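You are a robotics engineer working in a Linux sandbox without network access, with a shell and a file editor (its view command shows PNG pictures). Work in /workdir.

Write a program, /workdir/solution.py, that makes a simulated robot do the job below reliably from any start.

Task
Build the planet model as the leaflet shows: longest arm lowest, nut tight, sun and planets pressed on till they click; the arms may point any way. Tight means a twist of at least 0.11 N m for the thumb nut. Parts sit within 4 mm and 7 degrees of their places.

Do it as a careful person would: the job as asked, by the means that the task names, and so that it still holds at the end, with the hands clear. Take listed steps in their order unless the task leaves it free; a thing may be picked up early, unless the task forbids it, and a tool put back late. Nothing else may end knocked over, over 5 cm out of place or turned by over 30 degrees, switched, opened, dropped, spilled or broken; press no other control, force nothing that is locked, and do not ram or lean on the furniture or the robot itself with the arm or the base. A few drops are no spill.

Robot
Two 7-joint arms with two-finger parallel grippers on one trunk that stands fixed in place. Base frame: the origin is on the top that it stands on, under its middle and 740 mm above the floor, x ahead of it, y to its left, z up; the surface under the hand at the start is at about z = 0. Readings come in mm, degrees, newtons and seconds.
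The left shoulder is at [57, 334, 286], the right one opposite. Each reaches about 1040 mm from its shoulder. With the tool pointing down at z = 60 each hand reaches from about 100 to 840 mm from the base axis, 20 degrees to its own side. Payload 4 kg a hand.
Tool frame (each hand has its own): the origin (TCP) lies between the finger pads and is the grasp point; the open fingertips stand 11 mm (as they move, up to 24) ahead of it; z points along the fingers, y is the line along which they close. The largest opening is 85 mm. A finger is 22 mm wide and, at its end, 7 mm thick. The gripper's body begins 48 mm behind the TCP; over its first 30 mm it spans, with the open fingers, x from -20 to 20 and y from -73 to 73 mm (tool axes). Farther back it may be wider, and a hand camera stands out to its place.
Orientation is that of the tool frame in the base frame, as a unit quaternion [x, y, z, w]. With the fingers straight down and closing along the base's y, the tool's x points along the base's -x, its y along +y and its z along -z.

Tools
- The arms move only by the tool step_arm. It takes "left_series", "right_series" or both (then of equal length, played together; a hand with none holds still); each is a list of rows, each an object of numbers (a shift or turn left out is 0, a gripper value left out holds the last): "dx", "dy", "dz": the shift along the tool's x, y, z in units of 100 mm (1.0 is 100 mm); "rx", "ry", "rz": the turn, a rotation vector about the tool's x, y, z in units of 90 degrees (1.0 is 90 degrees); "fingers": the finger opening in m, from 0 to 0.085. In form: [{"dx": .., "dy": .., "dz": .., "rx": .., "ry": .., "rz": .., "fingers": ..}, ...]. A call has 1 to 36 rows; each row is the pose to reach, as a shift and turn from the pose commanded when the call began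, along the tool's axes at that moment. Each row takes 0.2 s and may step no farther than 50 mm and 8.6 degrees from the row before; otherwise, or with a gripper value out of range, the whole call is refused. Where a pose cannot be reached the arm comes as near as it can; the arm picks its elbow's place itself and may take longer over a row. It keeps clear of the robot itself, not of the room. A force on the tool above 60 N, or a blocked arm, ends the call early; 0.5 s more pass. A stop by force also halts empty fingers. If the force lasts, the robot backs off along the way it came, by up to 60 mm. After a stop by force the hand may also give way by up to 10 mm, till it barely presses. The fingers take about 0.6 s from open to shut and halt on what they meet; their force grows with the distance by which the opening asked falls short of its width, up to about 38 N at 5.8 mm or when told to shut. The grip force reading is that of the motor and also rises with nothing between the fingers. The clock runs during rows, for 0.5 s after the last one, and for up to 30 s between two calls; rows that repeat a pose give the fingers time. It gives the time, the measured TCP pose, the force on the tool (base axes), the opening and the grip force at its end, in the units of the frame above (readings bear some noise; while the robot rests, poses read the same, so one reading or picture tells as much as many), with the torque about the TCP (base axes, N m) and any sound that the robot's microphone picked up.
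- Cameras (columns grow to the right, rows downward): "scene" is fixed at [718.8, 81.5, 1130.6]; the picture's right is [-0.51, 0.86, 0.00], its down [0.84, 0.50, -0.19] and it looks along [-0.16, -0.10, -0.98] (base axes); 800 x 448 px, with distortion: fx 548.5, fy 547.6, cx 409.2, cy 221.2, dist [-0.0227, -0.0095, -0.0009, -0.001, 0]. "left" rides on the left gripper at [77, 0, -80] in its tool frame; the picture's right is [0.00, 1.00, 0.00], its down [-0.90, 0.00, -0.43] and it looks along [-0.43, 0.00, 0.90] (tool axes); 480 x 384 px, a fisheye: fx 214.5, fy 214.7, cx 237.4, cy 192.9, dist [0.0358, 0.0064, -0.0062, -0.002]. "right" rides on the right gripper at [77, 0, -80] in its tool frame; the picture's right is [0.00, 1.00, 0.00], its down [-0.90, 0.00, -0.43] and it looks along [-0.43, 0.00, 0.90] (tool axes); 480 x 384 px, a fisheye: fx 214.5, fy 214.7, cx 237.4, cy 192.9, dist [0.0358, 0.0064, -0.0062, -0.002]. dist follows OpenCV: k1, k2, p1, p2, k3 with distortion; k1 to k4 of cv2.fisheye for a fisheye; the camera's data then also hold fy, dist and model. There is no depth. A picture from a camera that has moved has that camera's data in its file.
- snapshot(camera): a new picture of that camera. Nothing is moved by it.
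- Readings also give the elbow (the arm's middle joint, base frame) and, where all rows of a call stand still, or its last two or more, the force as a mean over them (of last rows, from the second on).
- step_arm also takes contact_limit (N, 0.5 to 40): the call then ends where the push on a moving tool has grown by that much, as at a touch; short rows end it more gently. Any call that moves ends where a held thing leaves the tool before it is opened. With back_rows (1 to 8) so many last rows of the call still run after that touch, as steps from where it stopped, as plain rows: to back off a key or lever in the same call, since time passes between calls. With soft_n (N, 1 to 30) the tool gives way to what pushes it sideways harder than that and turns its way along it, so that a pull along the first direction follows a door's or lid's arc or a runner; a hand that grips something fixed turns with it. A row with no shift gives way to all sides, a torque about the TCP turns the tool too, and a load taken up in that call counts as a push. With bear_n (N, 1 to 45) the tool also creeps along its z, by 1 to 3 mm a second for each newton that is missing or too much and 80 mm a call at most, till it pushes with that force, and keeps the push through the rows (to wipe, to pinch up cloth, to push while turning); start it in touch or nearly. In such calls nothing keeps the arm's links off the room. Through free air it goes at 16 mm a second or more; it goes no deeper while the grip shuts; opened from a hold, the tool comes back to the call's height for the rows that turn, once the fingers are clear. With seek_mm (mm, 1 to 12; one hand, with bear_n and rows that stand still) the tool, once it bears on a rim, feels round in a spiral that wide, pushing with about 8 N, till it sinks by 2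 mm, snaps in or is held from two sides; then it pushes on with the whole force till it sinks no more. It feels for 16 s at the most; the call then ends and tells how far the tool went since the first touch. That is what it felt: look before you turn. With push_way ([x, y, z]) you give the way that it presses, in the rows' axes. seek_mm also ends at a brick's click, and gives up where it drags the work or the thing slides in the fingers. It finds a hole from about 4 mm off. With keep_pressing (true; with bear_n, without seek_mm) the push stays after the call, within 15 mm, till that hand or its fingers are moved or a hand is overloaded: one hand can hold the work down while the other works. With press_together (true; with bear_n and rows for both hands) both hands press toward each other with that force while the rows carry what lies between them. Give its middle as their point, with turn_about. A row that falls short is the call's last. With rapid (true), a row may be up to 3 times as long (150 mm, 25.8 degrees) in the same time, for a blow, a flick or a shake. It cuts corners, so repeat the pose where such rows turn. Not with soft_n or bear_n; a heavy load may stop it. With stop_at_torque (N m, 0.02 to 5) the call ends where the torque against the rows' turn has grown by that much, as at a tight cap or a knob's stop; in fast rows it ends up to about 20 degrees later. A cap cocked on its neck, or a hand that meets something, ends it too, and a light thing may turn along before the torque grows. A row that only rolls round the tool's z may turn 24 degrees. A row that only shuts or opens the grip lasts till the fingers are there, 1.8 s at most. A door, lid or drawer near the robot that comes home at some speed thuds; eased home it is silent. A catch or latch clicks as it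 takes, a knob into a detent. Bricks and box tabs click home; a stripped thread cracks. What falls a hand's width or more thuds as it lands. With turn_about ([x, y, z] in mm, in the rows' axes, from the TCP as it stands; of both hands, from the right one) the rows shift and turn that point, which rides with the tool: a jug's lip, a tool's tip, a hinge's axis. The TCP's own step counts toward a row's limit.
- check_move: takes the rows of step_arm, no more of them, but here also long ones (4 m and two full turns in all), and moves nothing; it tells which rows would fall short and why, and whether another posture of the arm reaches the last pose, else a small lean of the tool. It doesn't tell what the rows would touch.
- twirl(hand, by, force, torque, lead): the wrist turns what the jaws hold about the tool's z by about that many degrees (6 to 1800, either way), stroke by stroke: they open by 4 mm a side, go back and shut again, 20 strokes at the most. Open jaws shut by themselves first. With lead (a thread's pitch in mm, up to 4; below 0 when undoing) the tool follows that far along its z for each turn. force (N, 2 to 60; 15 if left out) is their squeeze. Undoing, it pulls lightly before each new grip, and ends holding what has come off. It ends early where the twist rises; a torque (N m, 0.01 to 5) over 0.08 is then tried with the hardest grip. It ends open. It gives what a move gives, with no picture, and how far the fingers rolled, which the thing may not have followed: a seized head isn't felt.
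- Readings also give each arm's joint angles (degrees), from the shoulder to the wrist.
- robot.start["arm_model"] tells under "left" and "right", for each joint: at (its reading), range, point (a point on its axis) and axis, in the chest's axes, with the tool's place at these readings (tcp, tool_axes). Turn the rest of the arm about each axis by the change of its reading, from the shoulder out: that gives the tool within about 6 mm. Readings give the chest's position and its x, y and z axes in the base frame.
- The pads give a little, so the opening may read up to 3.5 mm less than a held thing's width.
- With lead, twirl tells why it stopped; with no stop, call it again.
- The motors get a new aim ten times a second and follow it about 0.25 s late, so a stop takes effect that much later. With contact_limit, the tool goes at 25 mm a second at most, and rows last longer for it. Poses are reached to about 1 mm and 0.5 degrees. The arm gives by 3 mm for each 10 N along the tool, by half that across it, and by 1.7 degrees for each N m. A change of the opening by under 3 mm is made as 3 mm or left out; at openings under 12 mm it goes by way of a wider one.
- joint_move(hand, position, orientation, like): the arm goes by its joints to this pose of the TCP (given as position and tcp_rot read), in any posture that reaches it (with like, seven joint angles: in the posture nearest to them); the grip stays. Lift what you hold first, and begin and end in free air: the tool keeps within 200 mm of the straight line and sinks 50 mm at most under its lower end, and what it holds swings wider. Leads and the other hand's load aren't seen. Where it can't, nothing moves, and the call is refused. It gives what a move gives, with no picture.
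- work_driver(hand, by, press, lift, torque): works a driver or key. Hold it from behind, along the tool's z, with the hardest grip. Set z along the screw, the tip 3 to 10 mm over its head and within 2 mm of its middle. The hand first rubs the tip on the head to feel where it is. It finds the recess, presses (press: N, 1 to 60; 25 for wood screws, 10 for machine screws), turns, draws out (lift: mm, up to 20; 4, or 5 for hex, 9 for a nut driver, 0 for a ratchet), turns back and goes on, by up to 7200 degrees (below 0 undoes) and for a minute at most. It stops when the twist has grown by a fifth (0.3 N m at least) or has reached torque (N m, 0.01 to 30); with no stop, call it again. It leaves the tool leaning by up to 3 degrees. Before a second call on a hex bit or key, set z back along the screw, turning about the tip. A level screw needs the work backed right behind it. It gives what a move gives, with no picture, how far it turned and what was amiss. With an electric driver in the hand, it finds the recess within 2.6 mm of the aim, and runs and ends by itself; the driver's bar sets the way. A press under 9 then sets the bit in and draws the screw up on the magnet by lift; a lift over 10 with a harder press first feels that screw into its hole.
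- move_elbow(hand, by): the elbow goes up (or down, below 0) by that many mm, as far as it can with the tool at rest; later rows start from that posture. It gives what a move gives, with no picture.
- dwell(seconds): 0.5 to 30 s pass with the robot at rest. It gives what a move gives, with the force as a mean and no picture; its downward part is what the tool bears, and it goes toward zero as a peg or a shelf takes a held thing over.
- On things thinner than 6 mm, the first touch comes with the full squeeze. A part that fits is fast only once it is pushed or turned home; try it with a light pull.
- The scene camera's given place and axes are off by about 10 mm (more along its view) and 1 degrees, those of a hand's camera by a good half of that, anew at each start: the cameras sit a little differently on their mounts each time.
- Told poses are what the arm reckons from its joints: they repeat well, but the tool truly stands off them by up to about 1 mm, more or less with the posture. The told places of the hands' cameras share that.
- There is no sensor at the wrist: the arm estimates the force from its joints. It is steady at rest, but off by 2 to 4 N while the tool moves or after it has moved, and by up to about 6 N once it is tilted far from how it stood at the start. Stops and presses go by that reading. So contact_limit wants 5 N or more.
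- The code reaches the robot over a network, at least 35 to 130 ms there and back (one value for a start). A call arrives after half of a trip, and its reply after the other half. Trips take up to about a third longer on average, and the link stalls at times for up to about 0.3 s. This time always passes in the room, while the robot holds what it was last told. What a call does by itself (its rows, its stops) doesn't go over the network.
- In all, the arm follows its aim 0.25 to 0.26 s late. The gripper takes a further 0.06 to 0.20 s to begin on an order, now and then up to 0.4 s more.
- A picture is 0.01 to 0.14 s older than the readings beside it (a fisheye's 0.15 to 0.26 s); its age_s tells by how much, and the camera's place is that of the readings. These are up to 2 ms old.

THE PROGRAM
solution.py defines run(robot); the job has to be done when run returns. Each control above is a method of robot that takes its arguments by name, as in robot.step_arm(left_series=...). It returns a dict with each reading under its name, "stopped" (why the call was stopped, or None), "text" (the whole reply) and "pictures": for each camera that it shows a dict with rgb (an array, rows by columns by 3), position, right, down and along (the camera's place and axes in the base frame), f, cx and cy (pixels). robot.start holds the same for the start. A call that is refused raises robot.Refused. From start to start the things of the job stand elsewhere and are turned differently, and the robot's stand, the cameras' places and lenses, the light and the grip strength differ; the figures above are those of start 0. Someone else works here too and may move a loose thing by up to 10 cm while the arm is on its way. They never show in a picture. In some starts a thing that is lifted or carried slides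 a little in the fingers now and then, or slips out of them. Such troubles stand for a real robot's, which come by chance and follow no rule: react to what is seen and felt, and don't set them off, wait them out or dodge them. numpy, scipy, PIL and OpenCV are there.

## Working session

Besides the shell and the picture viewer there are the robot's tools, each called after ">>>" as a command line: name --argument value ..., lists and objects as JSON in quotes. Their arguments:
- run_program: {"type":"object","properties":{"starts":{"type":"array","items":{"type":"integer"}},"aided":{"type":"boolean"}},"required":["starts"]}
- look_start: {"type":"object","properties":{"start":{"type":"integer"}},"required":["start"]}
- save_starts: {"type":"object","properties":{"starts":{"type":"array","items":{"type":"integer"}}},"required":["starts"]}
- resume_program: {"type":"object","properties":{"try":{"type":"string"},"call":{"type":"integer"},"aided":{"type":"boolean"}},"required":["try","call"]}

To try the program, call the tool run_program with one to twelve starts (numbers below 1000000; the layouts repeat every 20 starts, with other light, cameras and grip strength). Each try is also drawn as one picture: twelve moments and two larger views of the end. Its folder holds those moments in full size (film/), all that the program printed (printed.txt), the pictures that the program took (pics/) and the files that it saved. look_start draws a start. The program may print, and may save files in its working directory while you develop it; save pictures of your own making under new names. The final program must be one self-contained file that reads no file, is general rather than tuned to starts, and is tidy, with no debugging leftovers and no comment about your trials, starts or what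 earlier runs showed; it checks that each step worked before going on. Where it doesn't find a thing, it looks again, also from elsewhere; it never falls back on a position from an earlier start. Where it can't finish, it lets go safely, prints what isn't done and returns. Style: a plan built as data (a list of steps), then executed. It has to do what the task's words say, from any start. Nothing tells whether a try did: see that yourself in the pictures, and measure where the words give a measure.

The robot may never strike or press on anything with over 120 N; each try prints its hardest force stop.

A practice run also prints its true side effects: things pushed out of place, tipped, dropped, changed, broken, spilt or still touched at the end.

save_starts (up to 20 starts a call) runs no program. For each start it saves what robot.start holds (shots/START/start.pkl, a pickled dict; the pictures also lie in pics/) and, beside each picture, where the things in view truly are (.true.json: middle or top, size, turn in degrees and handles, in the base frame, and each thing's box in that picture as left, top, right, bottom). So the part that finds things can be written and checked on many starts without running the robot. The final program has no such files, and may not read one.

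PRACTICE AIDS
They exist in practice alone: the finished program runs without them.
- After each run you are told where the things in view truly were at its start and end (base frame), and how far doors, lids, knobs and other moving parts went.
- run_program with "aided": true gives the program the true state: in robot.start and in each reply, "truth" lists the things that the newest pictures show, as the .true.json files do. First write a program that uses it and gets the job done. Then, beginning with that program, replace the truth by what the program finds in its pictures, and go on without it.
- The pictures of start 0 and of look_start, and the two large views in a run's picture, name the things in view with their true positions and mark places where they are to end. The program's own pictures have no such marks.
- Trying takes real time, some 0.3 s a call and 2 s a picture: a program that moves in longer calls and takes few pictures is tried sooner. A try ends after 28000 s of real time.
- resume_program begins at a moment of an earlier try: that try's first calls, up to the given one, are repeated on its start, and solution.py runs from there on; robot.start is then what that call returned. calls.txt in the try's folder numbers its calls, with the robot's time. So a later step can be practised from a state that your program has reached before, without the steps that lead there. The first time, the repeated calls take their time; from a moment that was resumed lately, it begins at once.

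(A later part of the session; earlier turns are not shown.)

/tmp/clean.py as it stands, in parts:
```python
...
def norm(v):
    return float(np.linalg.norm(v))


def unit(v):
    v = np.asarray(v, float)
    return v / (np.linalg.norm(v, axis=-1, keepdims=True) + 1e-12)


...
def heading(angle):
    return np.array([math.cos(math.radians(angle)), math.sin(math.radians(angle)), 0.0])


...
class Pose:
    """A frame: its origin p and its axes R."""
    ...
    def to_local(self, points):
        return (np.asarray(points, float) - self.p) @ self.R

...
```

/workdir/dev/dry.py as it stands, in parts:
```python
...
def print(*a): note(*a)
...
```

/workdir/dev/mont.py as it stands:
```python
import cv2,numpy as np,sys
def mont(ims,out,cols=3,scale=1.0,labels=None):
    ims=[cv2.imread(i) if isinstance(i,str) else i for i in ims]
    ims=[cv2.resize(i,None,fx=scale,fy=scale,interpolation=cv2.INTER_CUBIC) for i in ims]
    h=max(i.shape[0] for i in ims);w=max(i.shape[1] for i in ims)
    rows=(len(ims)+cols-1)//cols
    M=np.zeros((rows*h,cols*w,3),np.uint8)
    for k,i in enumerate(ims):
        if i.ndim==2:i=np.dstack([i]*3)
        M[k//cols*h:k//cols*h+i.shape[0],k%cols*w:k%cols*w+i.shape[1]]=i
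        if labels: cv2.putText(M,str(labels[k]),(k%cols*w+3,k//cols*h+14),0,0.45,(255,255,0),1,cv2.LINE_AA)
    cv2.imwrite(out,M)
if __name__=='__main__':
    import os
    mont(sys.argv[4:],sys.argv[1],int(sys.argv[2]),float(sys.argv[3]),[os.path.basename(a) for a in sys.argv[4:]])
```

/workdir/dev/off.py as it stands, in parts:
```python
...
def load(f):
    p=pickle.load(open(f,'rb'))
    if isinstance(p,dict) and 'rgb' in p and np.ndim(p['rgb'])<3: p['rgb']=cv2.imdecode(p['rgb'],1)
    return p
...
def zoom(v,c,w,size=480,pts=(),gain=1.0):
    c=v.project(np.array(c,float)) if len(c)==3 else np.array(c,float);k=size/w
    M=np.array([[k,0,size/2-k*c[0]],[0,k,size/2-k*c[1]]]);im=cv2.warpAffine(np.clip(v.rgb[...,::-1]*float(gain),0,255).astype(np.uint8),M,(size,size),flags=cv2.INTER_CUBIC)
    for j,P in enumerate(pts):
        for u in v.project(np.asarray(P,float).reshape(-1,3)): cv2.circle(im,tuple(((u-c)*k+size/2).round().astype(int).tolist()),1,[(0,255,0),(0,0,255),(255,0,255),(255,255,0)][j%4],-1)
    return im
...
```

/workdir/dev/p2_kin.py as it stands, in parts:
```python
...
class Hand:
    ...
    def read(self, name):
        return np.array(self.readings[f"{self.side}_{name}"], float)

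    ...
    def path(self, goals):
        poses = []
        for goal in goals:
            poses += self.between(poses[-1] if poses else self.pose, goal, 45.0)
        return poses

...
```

View /tmp/m.png

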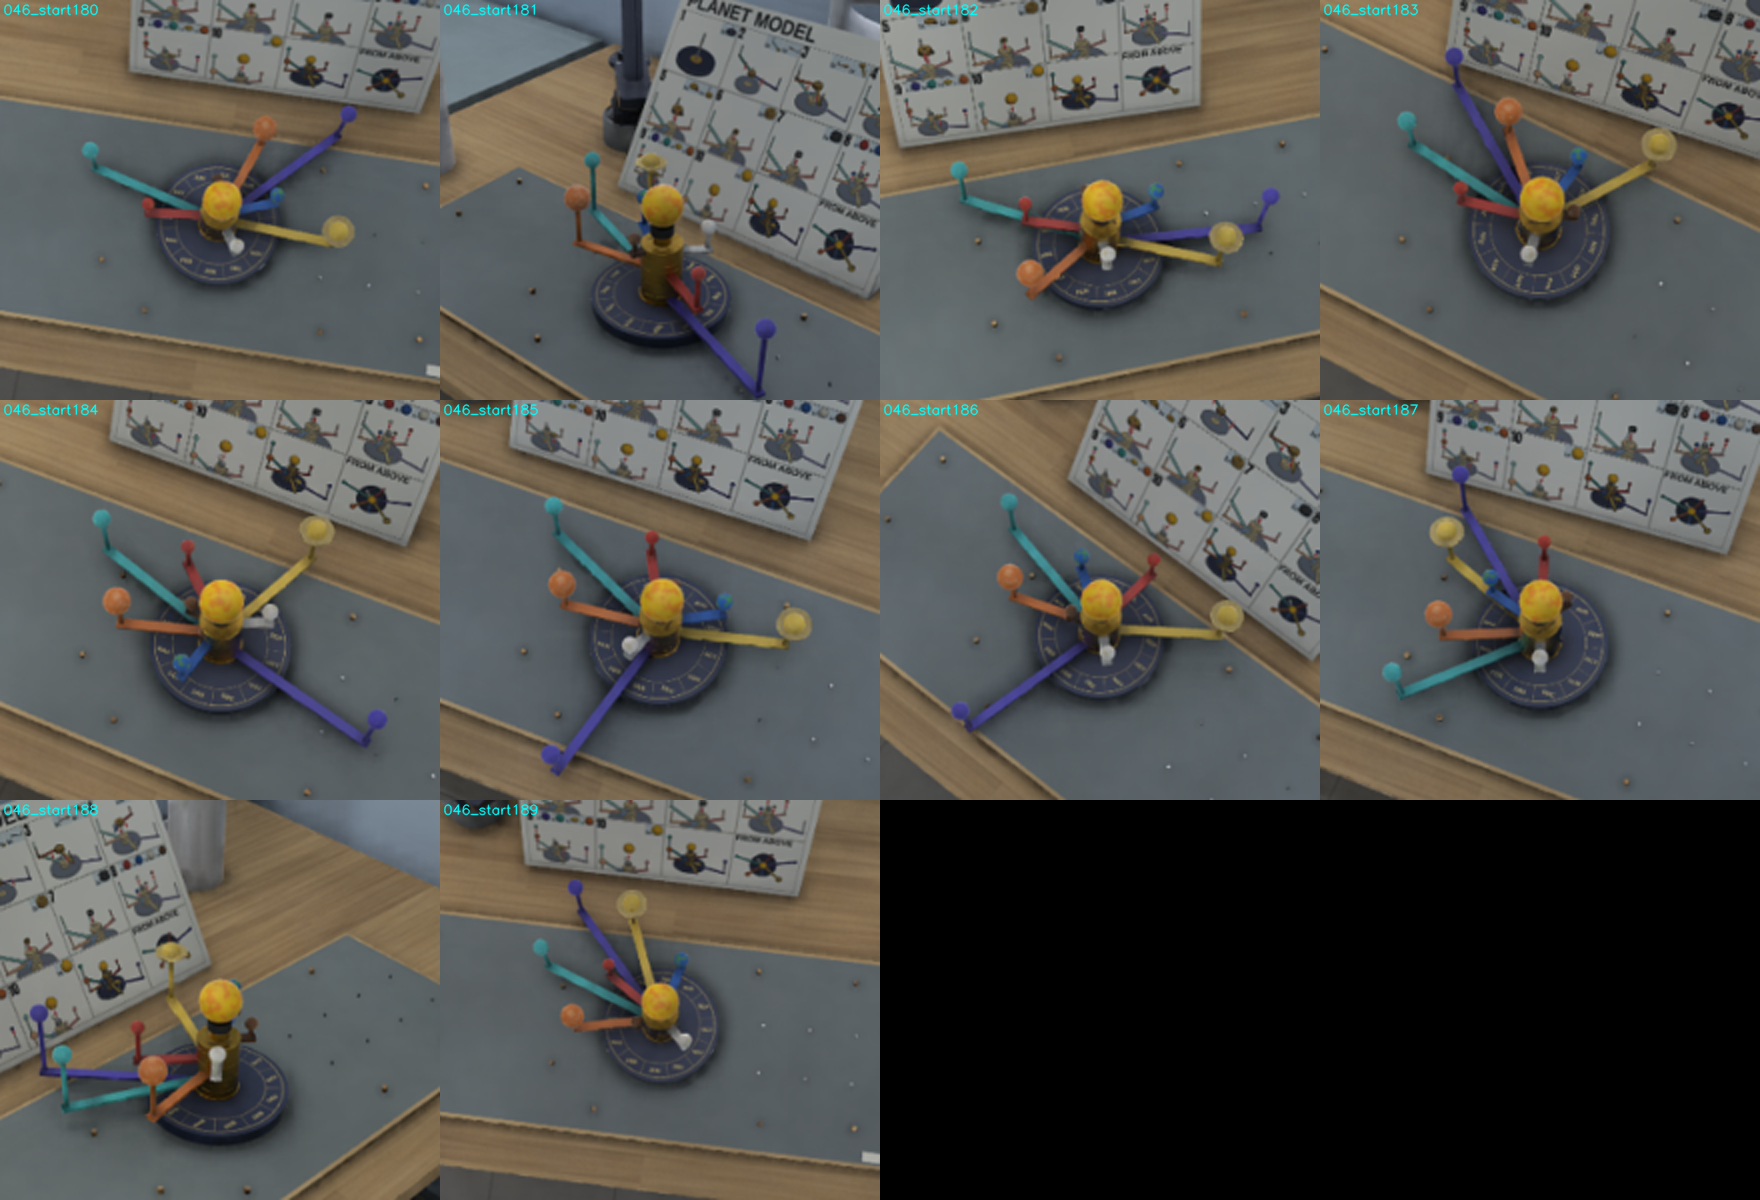

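View /workdir/runs/046_start181/film.png

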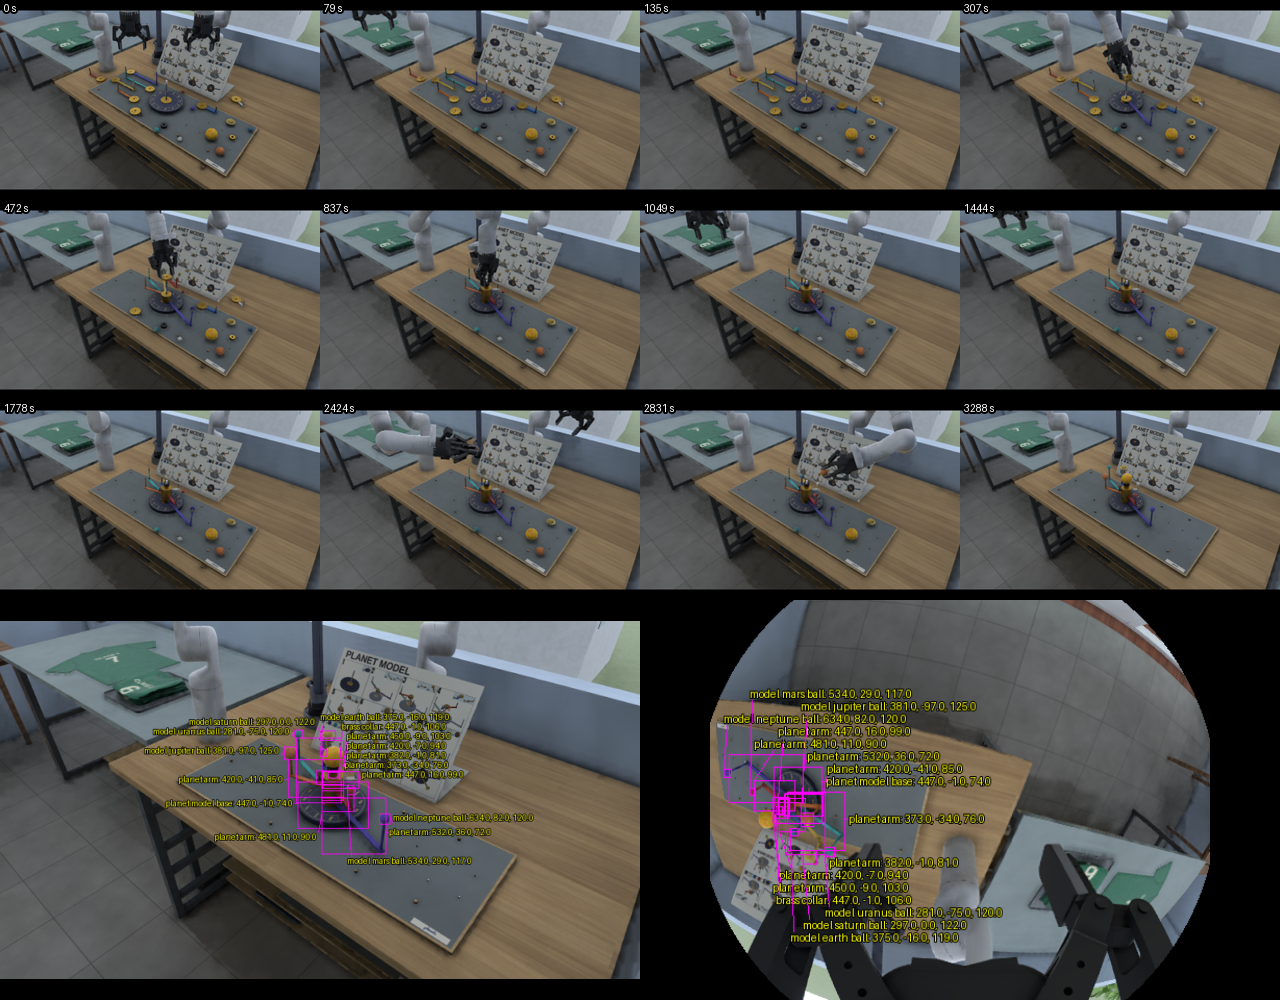

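```bash
cd /workdir/dev; cat ../runs/046_start180/pics/996_left.json | cut -c1-900; cat > /tmp/fin.py <<'EOF'
exec(open('/workdir/dev/off.py').read())
def pics(d):
    fs=sorted(glob.glob(f'/workdir/runs/{d}/pics/*_[lr]*.json'),key=lambda f:int(os.path.basename(f).split('_')[0]))
    return [f for f in fs if not f.endswith('true.json')]
class P:
    def __init__(s,f):
        j=json.load(open(f));s.j=j;s.n=int(os.path.basename(f).split('_')[0]);s.f=f
        s.cam=Pose(j['position'],np.column_stack([j['right'],j['down'],j['along']]));s.eye=s.cam.p
    @property
    def rgb(s): return cv2.imread(s.f[:-4]+'png')[...,::-1]
    def project(s,pts):
        j=s.j;q=s.cam.to_local(pts);off=np.hypot(q[...,0],q[...,1])+1e-9;a=np.arctan2(off,q[...,2])
        return q[...,:2]*(a*np.polyval(np.r_[j['dist'][::-1],1.],a**2)/off)[...,None]*[j['f'],j['fy']]+[j['cx'],j['cy']]
EOF
```

```text
{"position": [481.5, 50.7, 251.4], "right": [-0.9957, 0.0924, 0.0018], "down": [0.0828, 0.8827, 0.4626], "along": [0.0412, 0.4607, -0.8865], "f": 214.5, "cx": 237.4, "cy": 192.9, "fy": 214.7, "dist": [0.0358, 0.0064, -0.0062, -0.002], "model": "fisheye", "age_s": 0.25}
```

```bash
cd /workdir/dev; cat > /tmp/fin2.py <<'EOF'
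exec(open('/tmp/fin.py').read())
E={180:(480,-20,-166),181:(447,-1,-67),182:(480,-20,-163),183:(469,-29,112),184:(480,80,-88),185:(467,71,130),186:(426,12,-96),187:(467,0,102),188:(480,-20,54),189:(467,0,-99)}
ims=[]
for s,(x,y,a) in E.items():
    ps=[P(f) for f in pics(f'046_start{s}')];post=np.array([x,y,118.]);m=post+36*heading(a)
    def merit(p):
        q=p.cam.to_local(m);u=p.project(m);d=p.eye-post
        return (q[2]>0 and 60<u[0]<420 and 30<u[1]<235)*(0.6+unit(d)[:2]@heading(a)[:2])/norm(d)
    for grp in (ps[-22:-5],ps[-5:]):
        p=max(grp,key=merit);im=zoom(p,(m+post)/2,214*150/norm(p.eye-m),380,gain=1.2)
        cv2.putText(im,f'{s} call {p.n}/{ps[-1].n}',(4,18),0,.6,(255,255,0),2);ims.append(im)
mont(ims,'/tmp/m.png',5)
EOF
python3 /tmp/fin2.py && echo OK
```

```text
OK
```

View /tmp/m.png

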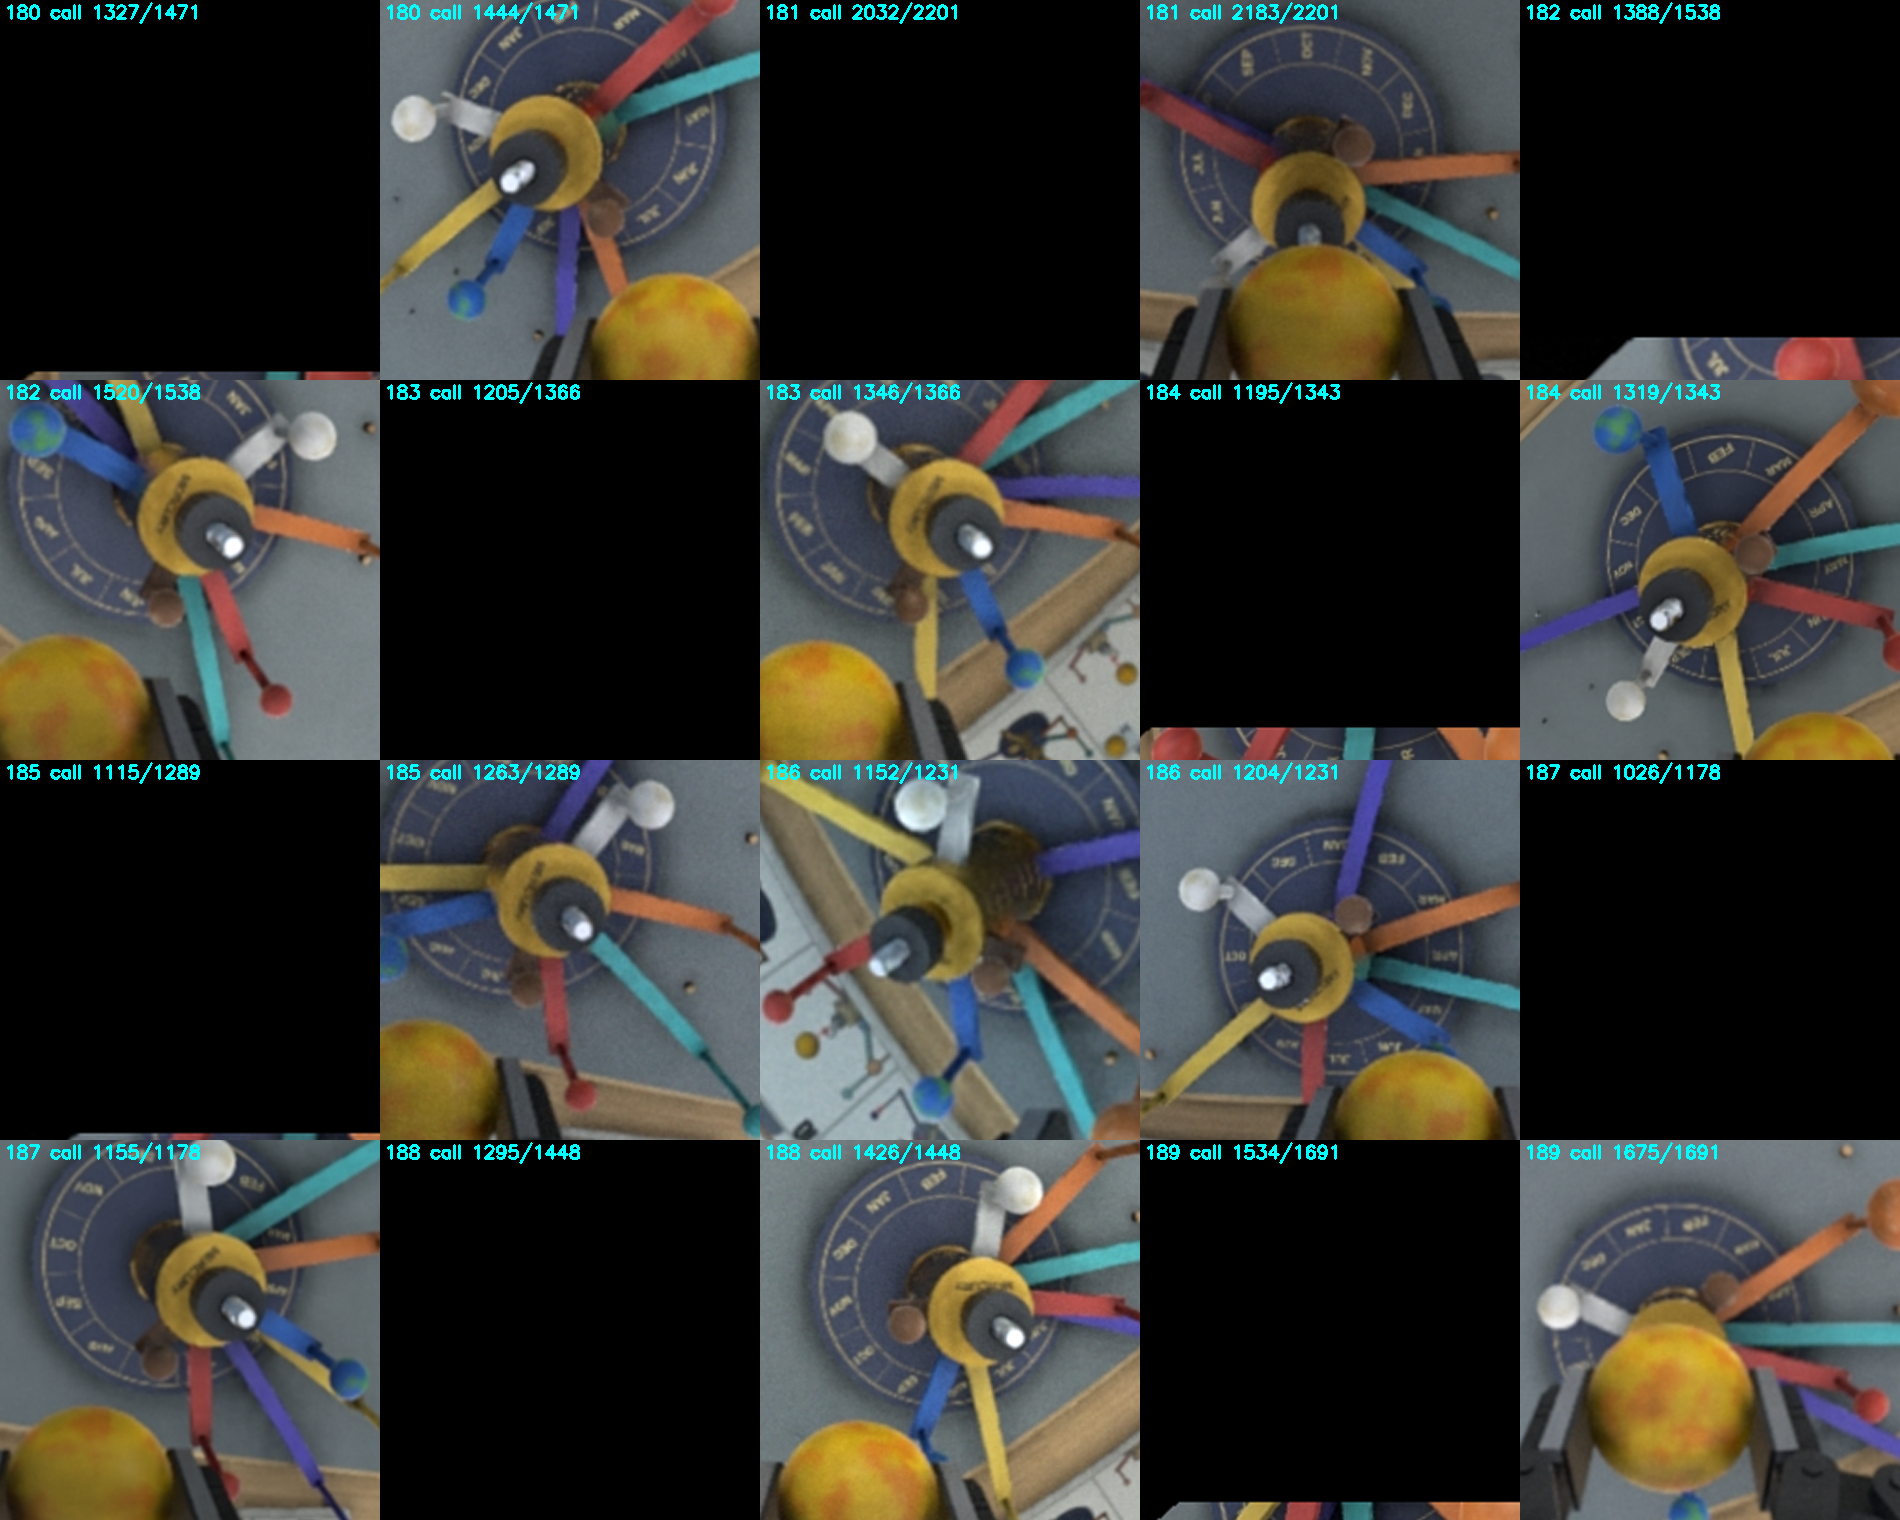

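```bash
cd /workdir/dev; cat > /tmp/fin3.py <<'EOF'
exec(open('/tmp/fin.py').read())
ps=[P(f) for f in pics('046_start180')]
U=np.array([434,-195,118.]);ims=[]
for p in ps:
    if 1080<p.n<1400:
        u=p.project(U)
        if p.cam.to_local(U)[2]>0 and 20<u[0]<460 and 10<u[1]<374 and norm(p.eye-U)<330:
            im=zoom(p,U,min(400,214*230/norm(p.eye-U)),270,gain=1.2);cv2.putText(im,f'{p.n}'+p.f[-10:-5],(4,18),0,.6,(255,255,0),2);ims.append(im)
print(len(ims));mont(ims[:35],'/tmp/m.png',7)
EOF
python3 /tmp/fin3.py && echo OK
```

```text
29
OK
```

View /tmp/m.png

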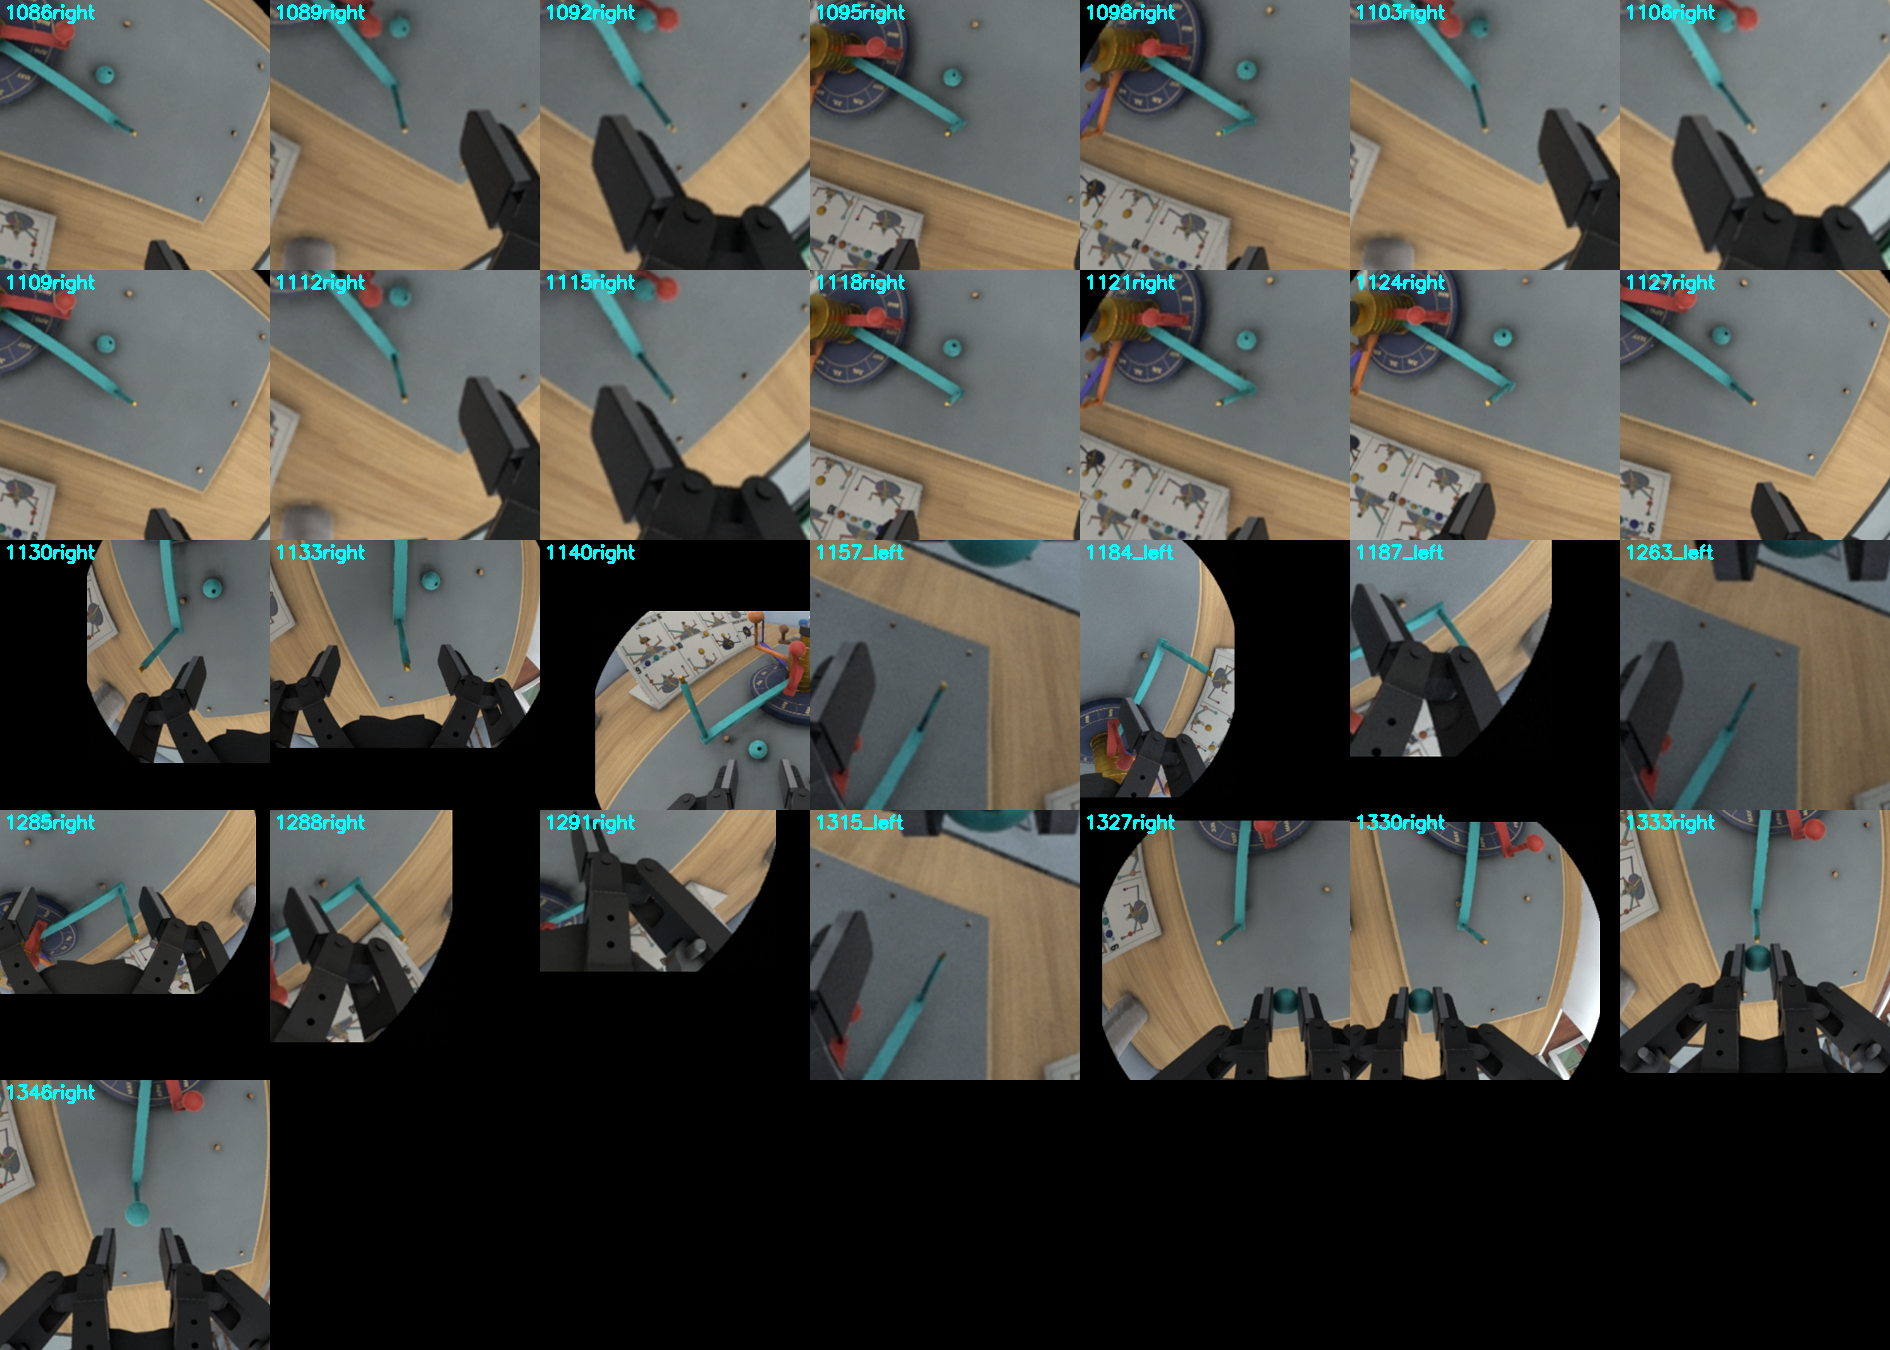

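```bash
cd /workdir/dev; cat > /tmp/fin4.py <<'EOF'
exec(open('/tmp/fin.py').read())
ps=[P(f) for f in pics('046_start180')];ims=[]
for p in ps:
    if 1020<p.n<1087:
        im=cv2.resize(p.rgb[...,::-1],None,fx=1,fy=1).copy();cv2.putText(im,f'{p.n}'+p.f[-10:-5],(4,18),0,.6,(255,255,0),2);ims.append(im)
print(len(ims));mont(ims[-12:],'/tmp/m.png',4)
EOF
python3 /tmp/fin4.py && echo OK; sed -n 985,1035p ../runs/046_start180/calls.txt | tr '\n' ';'
```

```text
7
OK
985 1520.9 s step_arm;986 1522.5 s step_arm;987 1523.3 s move_elbow;988 1524.7 s step_arm;989 1525.9 s move_elbow;990 1527.2 s step_arm;991 1528.4 s move_elbow;992 1530.0 s step_arm;993 1530.9 s step_arm;994 1532.0 s dwell;995 1532.0 s snapshot;996 1532.8 s step_arm;997 1533.8 s dwell;998 1533.9 s snapshot;999 1534.9 s step_arm;1000 1535.9 s dwell;1001 1536.0 s snapshot;1002 1536.8 s step_arm;1003 1537.8 s step_arm;1004 1538.7 s step_arm;1005 1541.4 s step_arm;1006 1542.8 s step_arm;1007 1544.1 s step_arm;1008 1545.5 s step_arm;1009 1546.4 s step_arm;1010 1547.4 s step_arm;1011 1548.3 s step_arm;1012 1549.3 s step_arm;1013 1550.2 s step_arm;1014 1551.4 s step_arm;1015 1552.3 s step_arm;1016 1553.9 s step_arm;1017 1554.9 s step_arm;1018 1555.6 s step_arm;1019 1556.7 s dwell;1020 1556.7 s snapshot;1021 1558.1 s move_elbow;1022 1562.6 s step_arm;1023 1564.6 s step_arm;1024 1566.9 s step_arm;1025 1568.0 s dwell;1026 1568.0 s snapshot;1027 1569.5 s step_arm;1028 1570.5 s dwell;1029 1570.5 s snapshot;1030 1571.7 s step_arm;1031 1572.8 s dwell;1032 1572.8 s snapshot;1033 1575.1 s step_arm;1034 1576.1 s dwell;1035 1576.2 s snapshot;
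```

View /tmp/m.png

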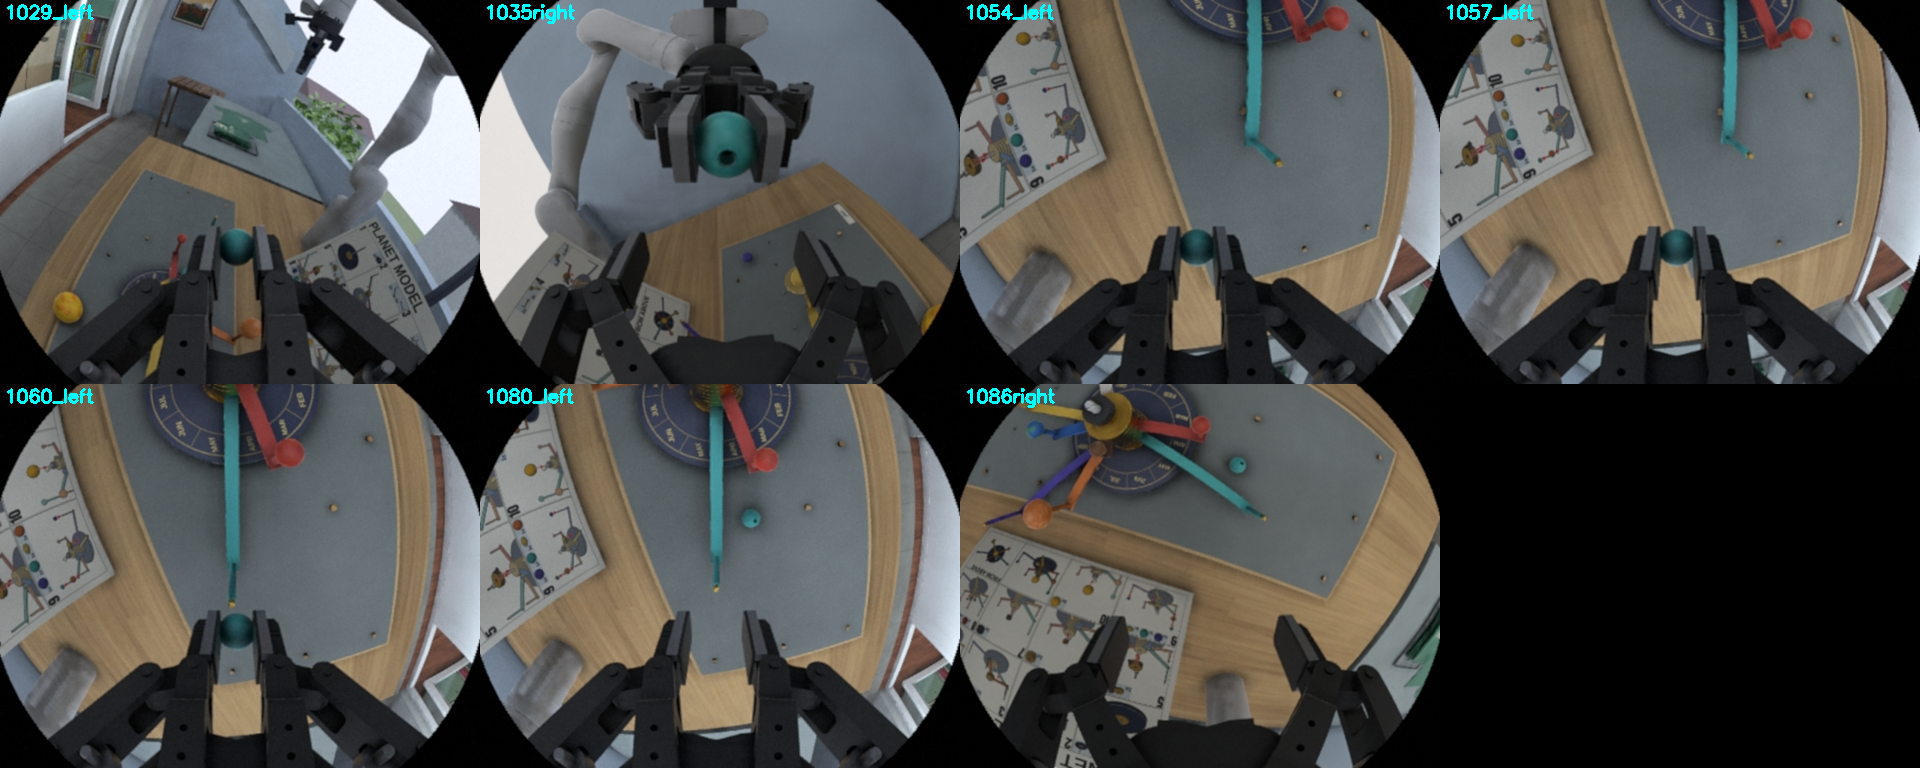

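```bash
cd /workdir; cmp solution.py dev/old/solution_046_clean.py && echo same; cat runs/04[345]_*/log.txt | grep -o "'heard': '[^']*'" | sort | uniq -c; grep -h "twirl" runs/045_start17[0-2]/log.txt | cut -c1-260 | tail -4
```

```text
same
     29 'heard': 'snap'
      1 'heard': 'thud'
706       #491 l twirl {'by': 720, 'force': 20, 'torque': 0.3, 'lead': 1.0} p=[480.2   80.   144.41] F=[-0.3  0.7  1.3] gap=38.8 ['fingers rolled: 720.0', 'strokes: 5'] [  0  46 -54  90  39  65 147] dr162 wall236
764       #492 l twirl {'by': 720, 'force': 20, 'torque': 0.3, 'lead': 1.0} p=[479.9   79.9  142.21] F=[0.  0.7 0.8] gap=39.1 ['fingers rolled: 720.0', 'strokes: 5'] [  1  46 -53  90  40  65 148] dr159 wall235
822       #493 l twirl {'by': 720, 'force': 20, 'torque': 0.3, 'lead': 1.0} p=[480.5   80.   140.61] F=[-0.1  0.3  1.2] gap=39.1 ['fingers rolled: 720.0', 'strokes: 5'] [  1  46 -53  91  40  64 147] dr159 wall235
842       #494 l twirl {'by': 720, 'force': 20, 'torque': 0.3, 'lead': 1.0} p=[480.    80.1  139.51] F=[ 0.7 -0.5  1.8] gap=39.1 ['fingers rolled: 2.0', 'strokes: 2', 'stopped: the twist at the wrist rose to the torque asked for'] [26 34 -7 92  6 54 -2] dr18 w
```

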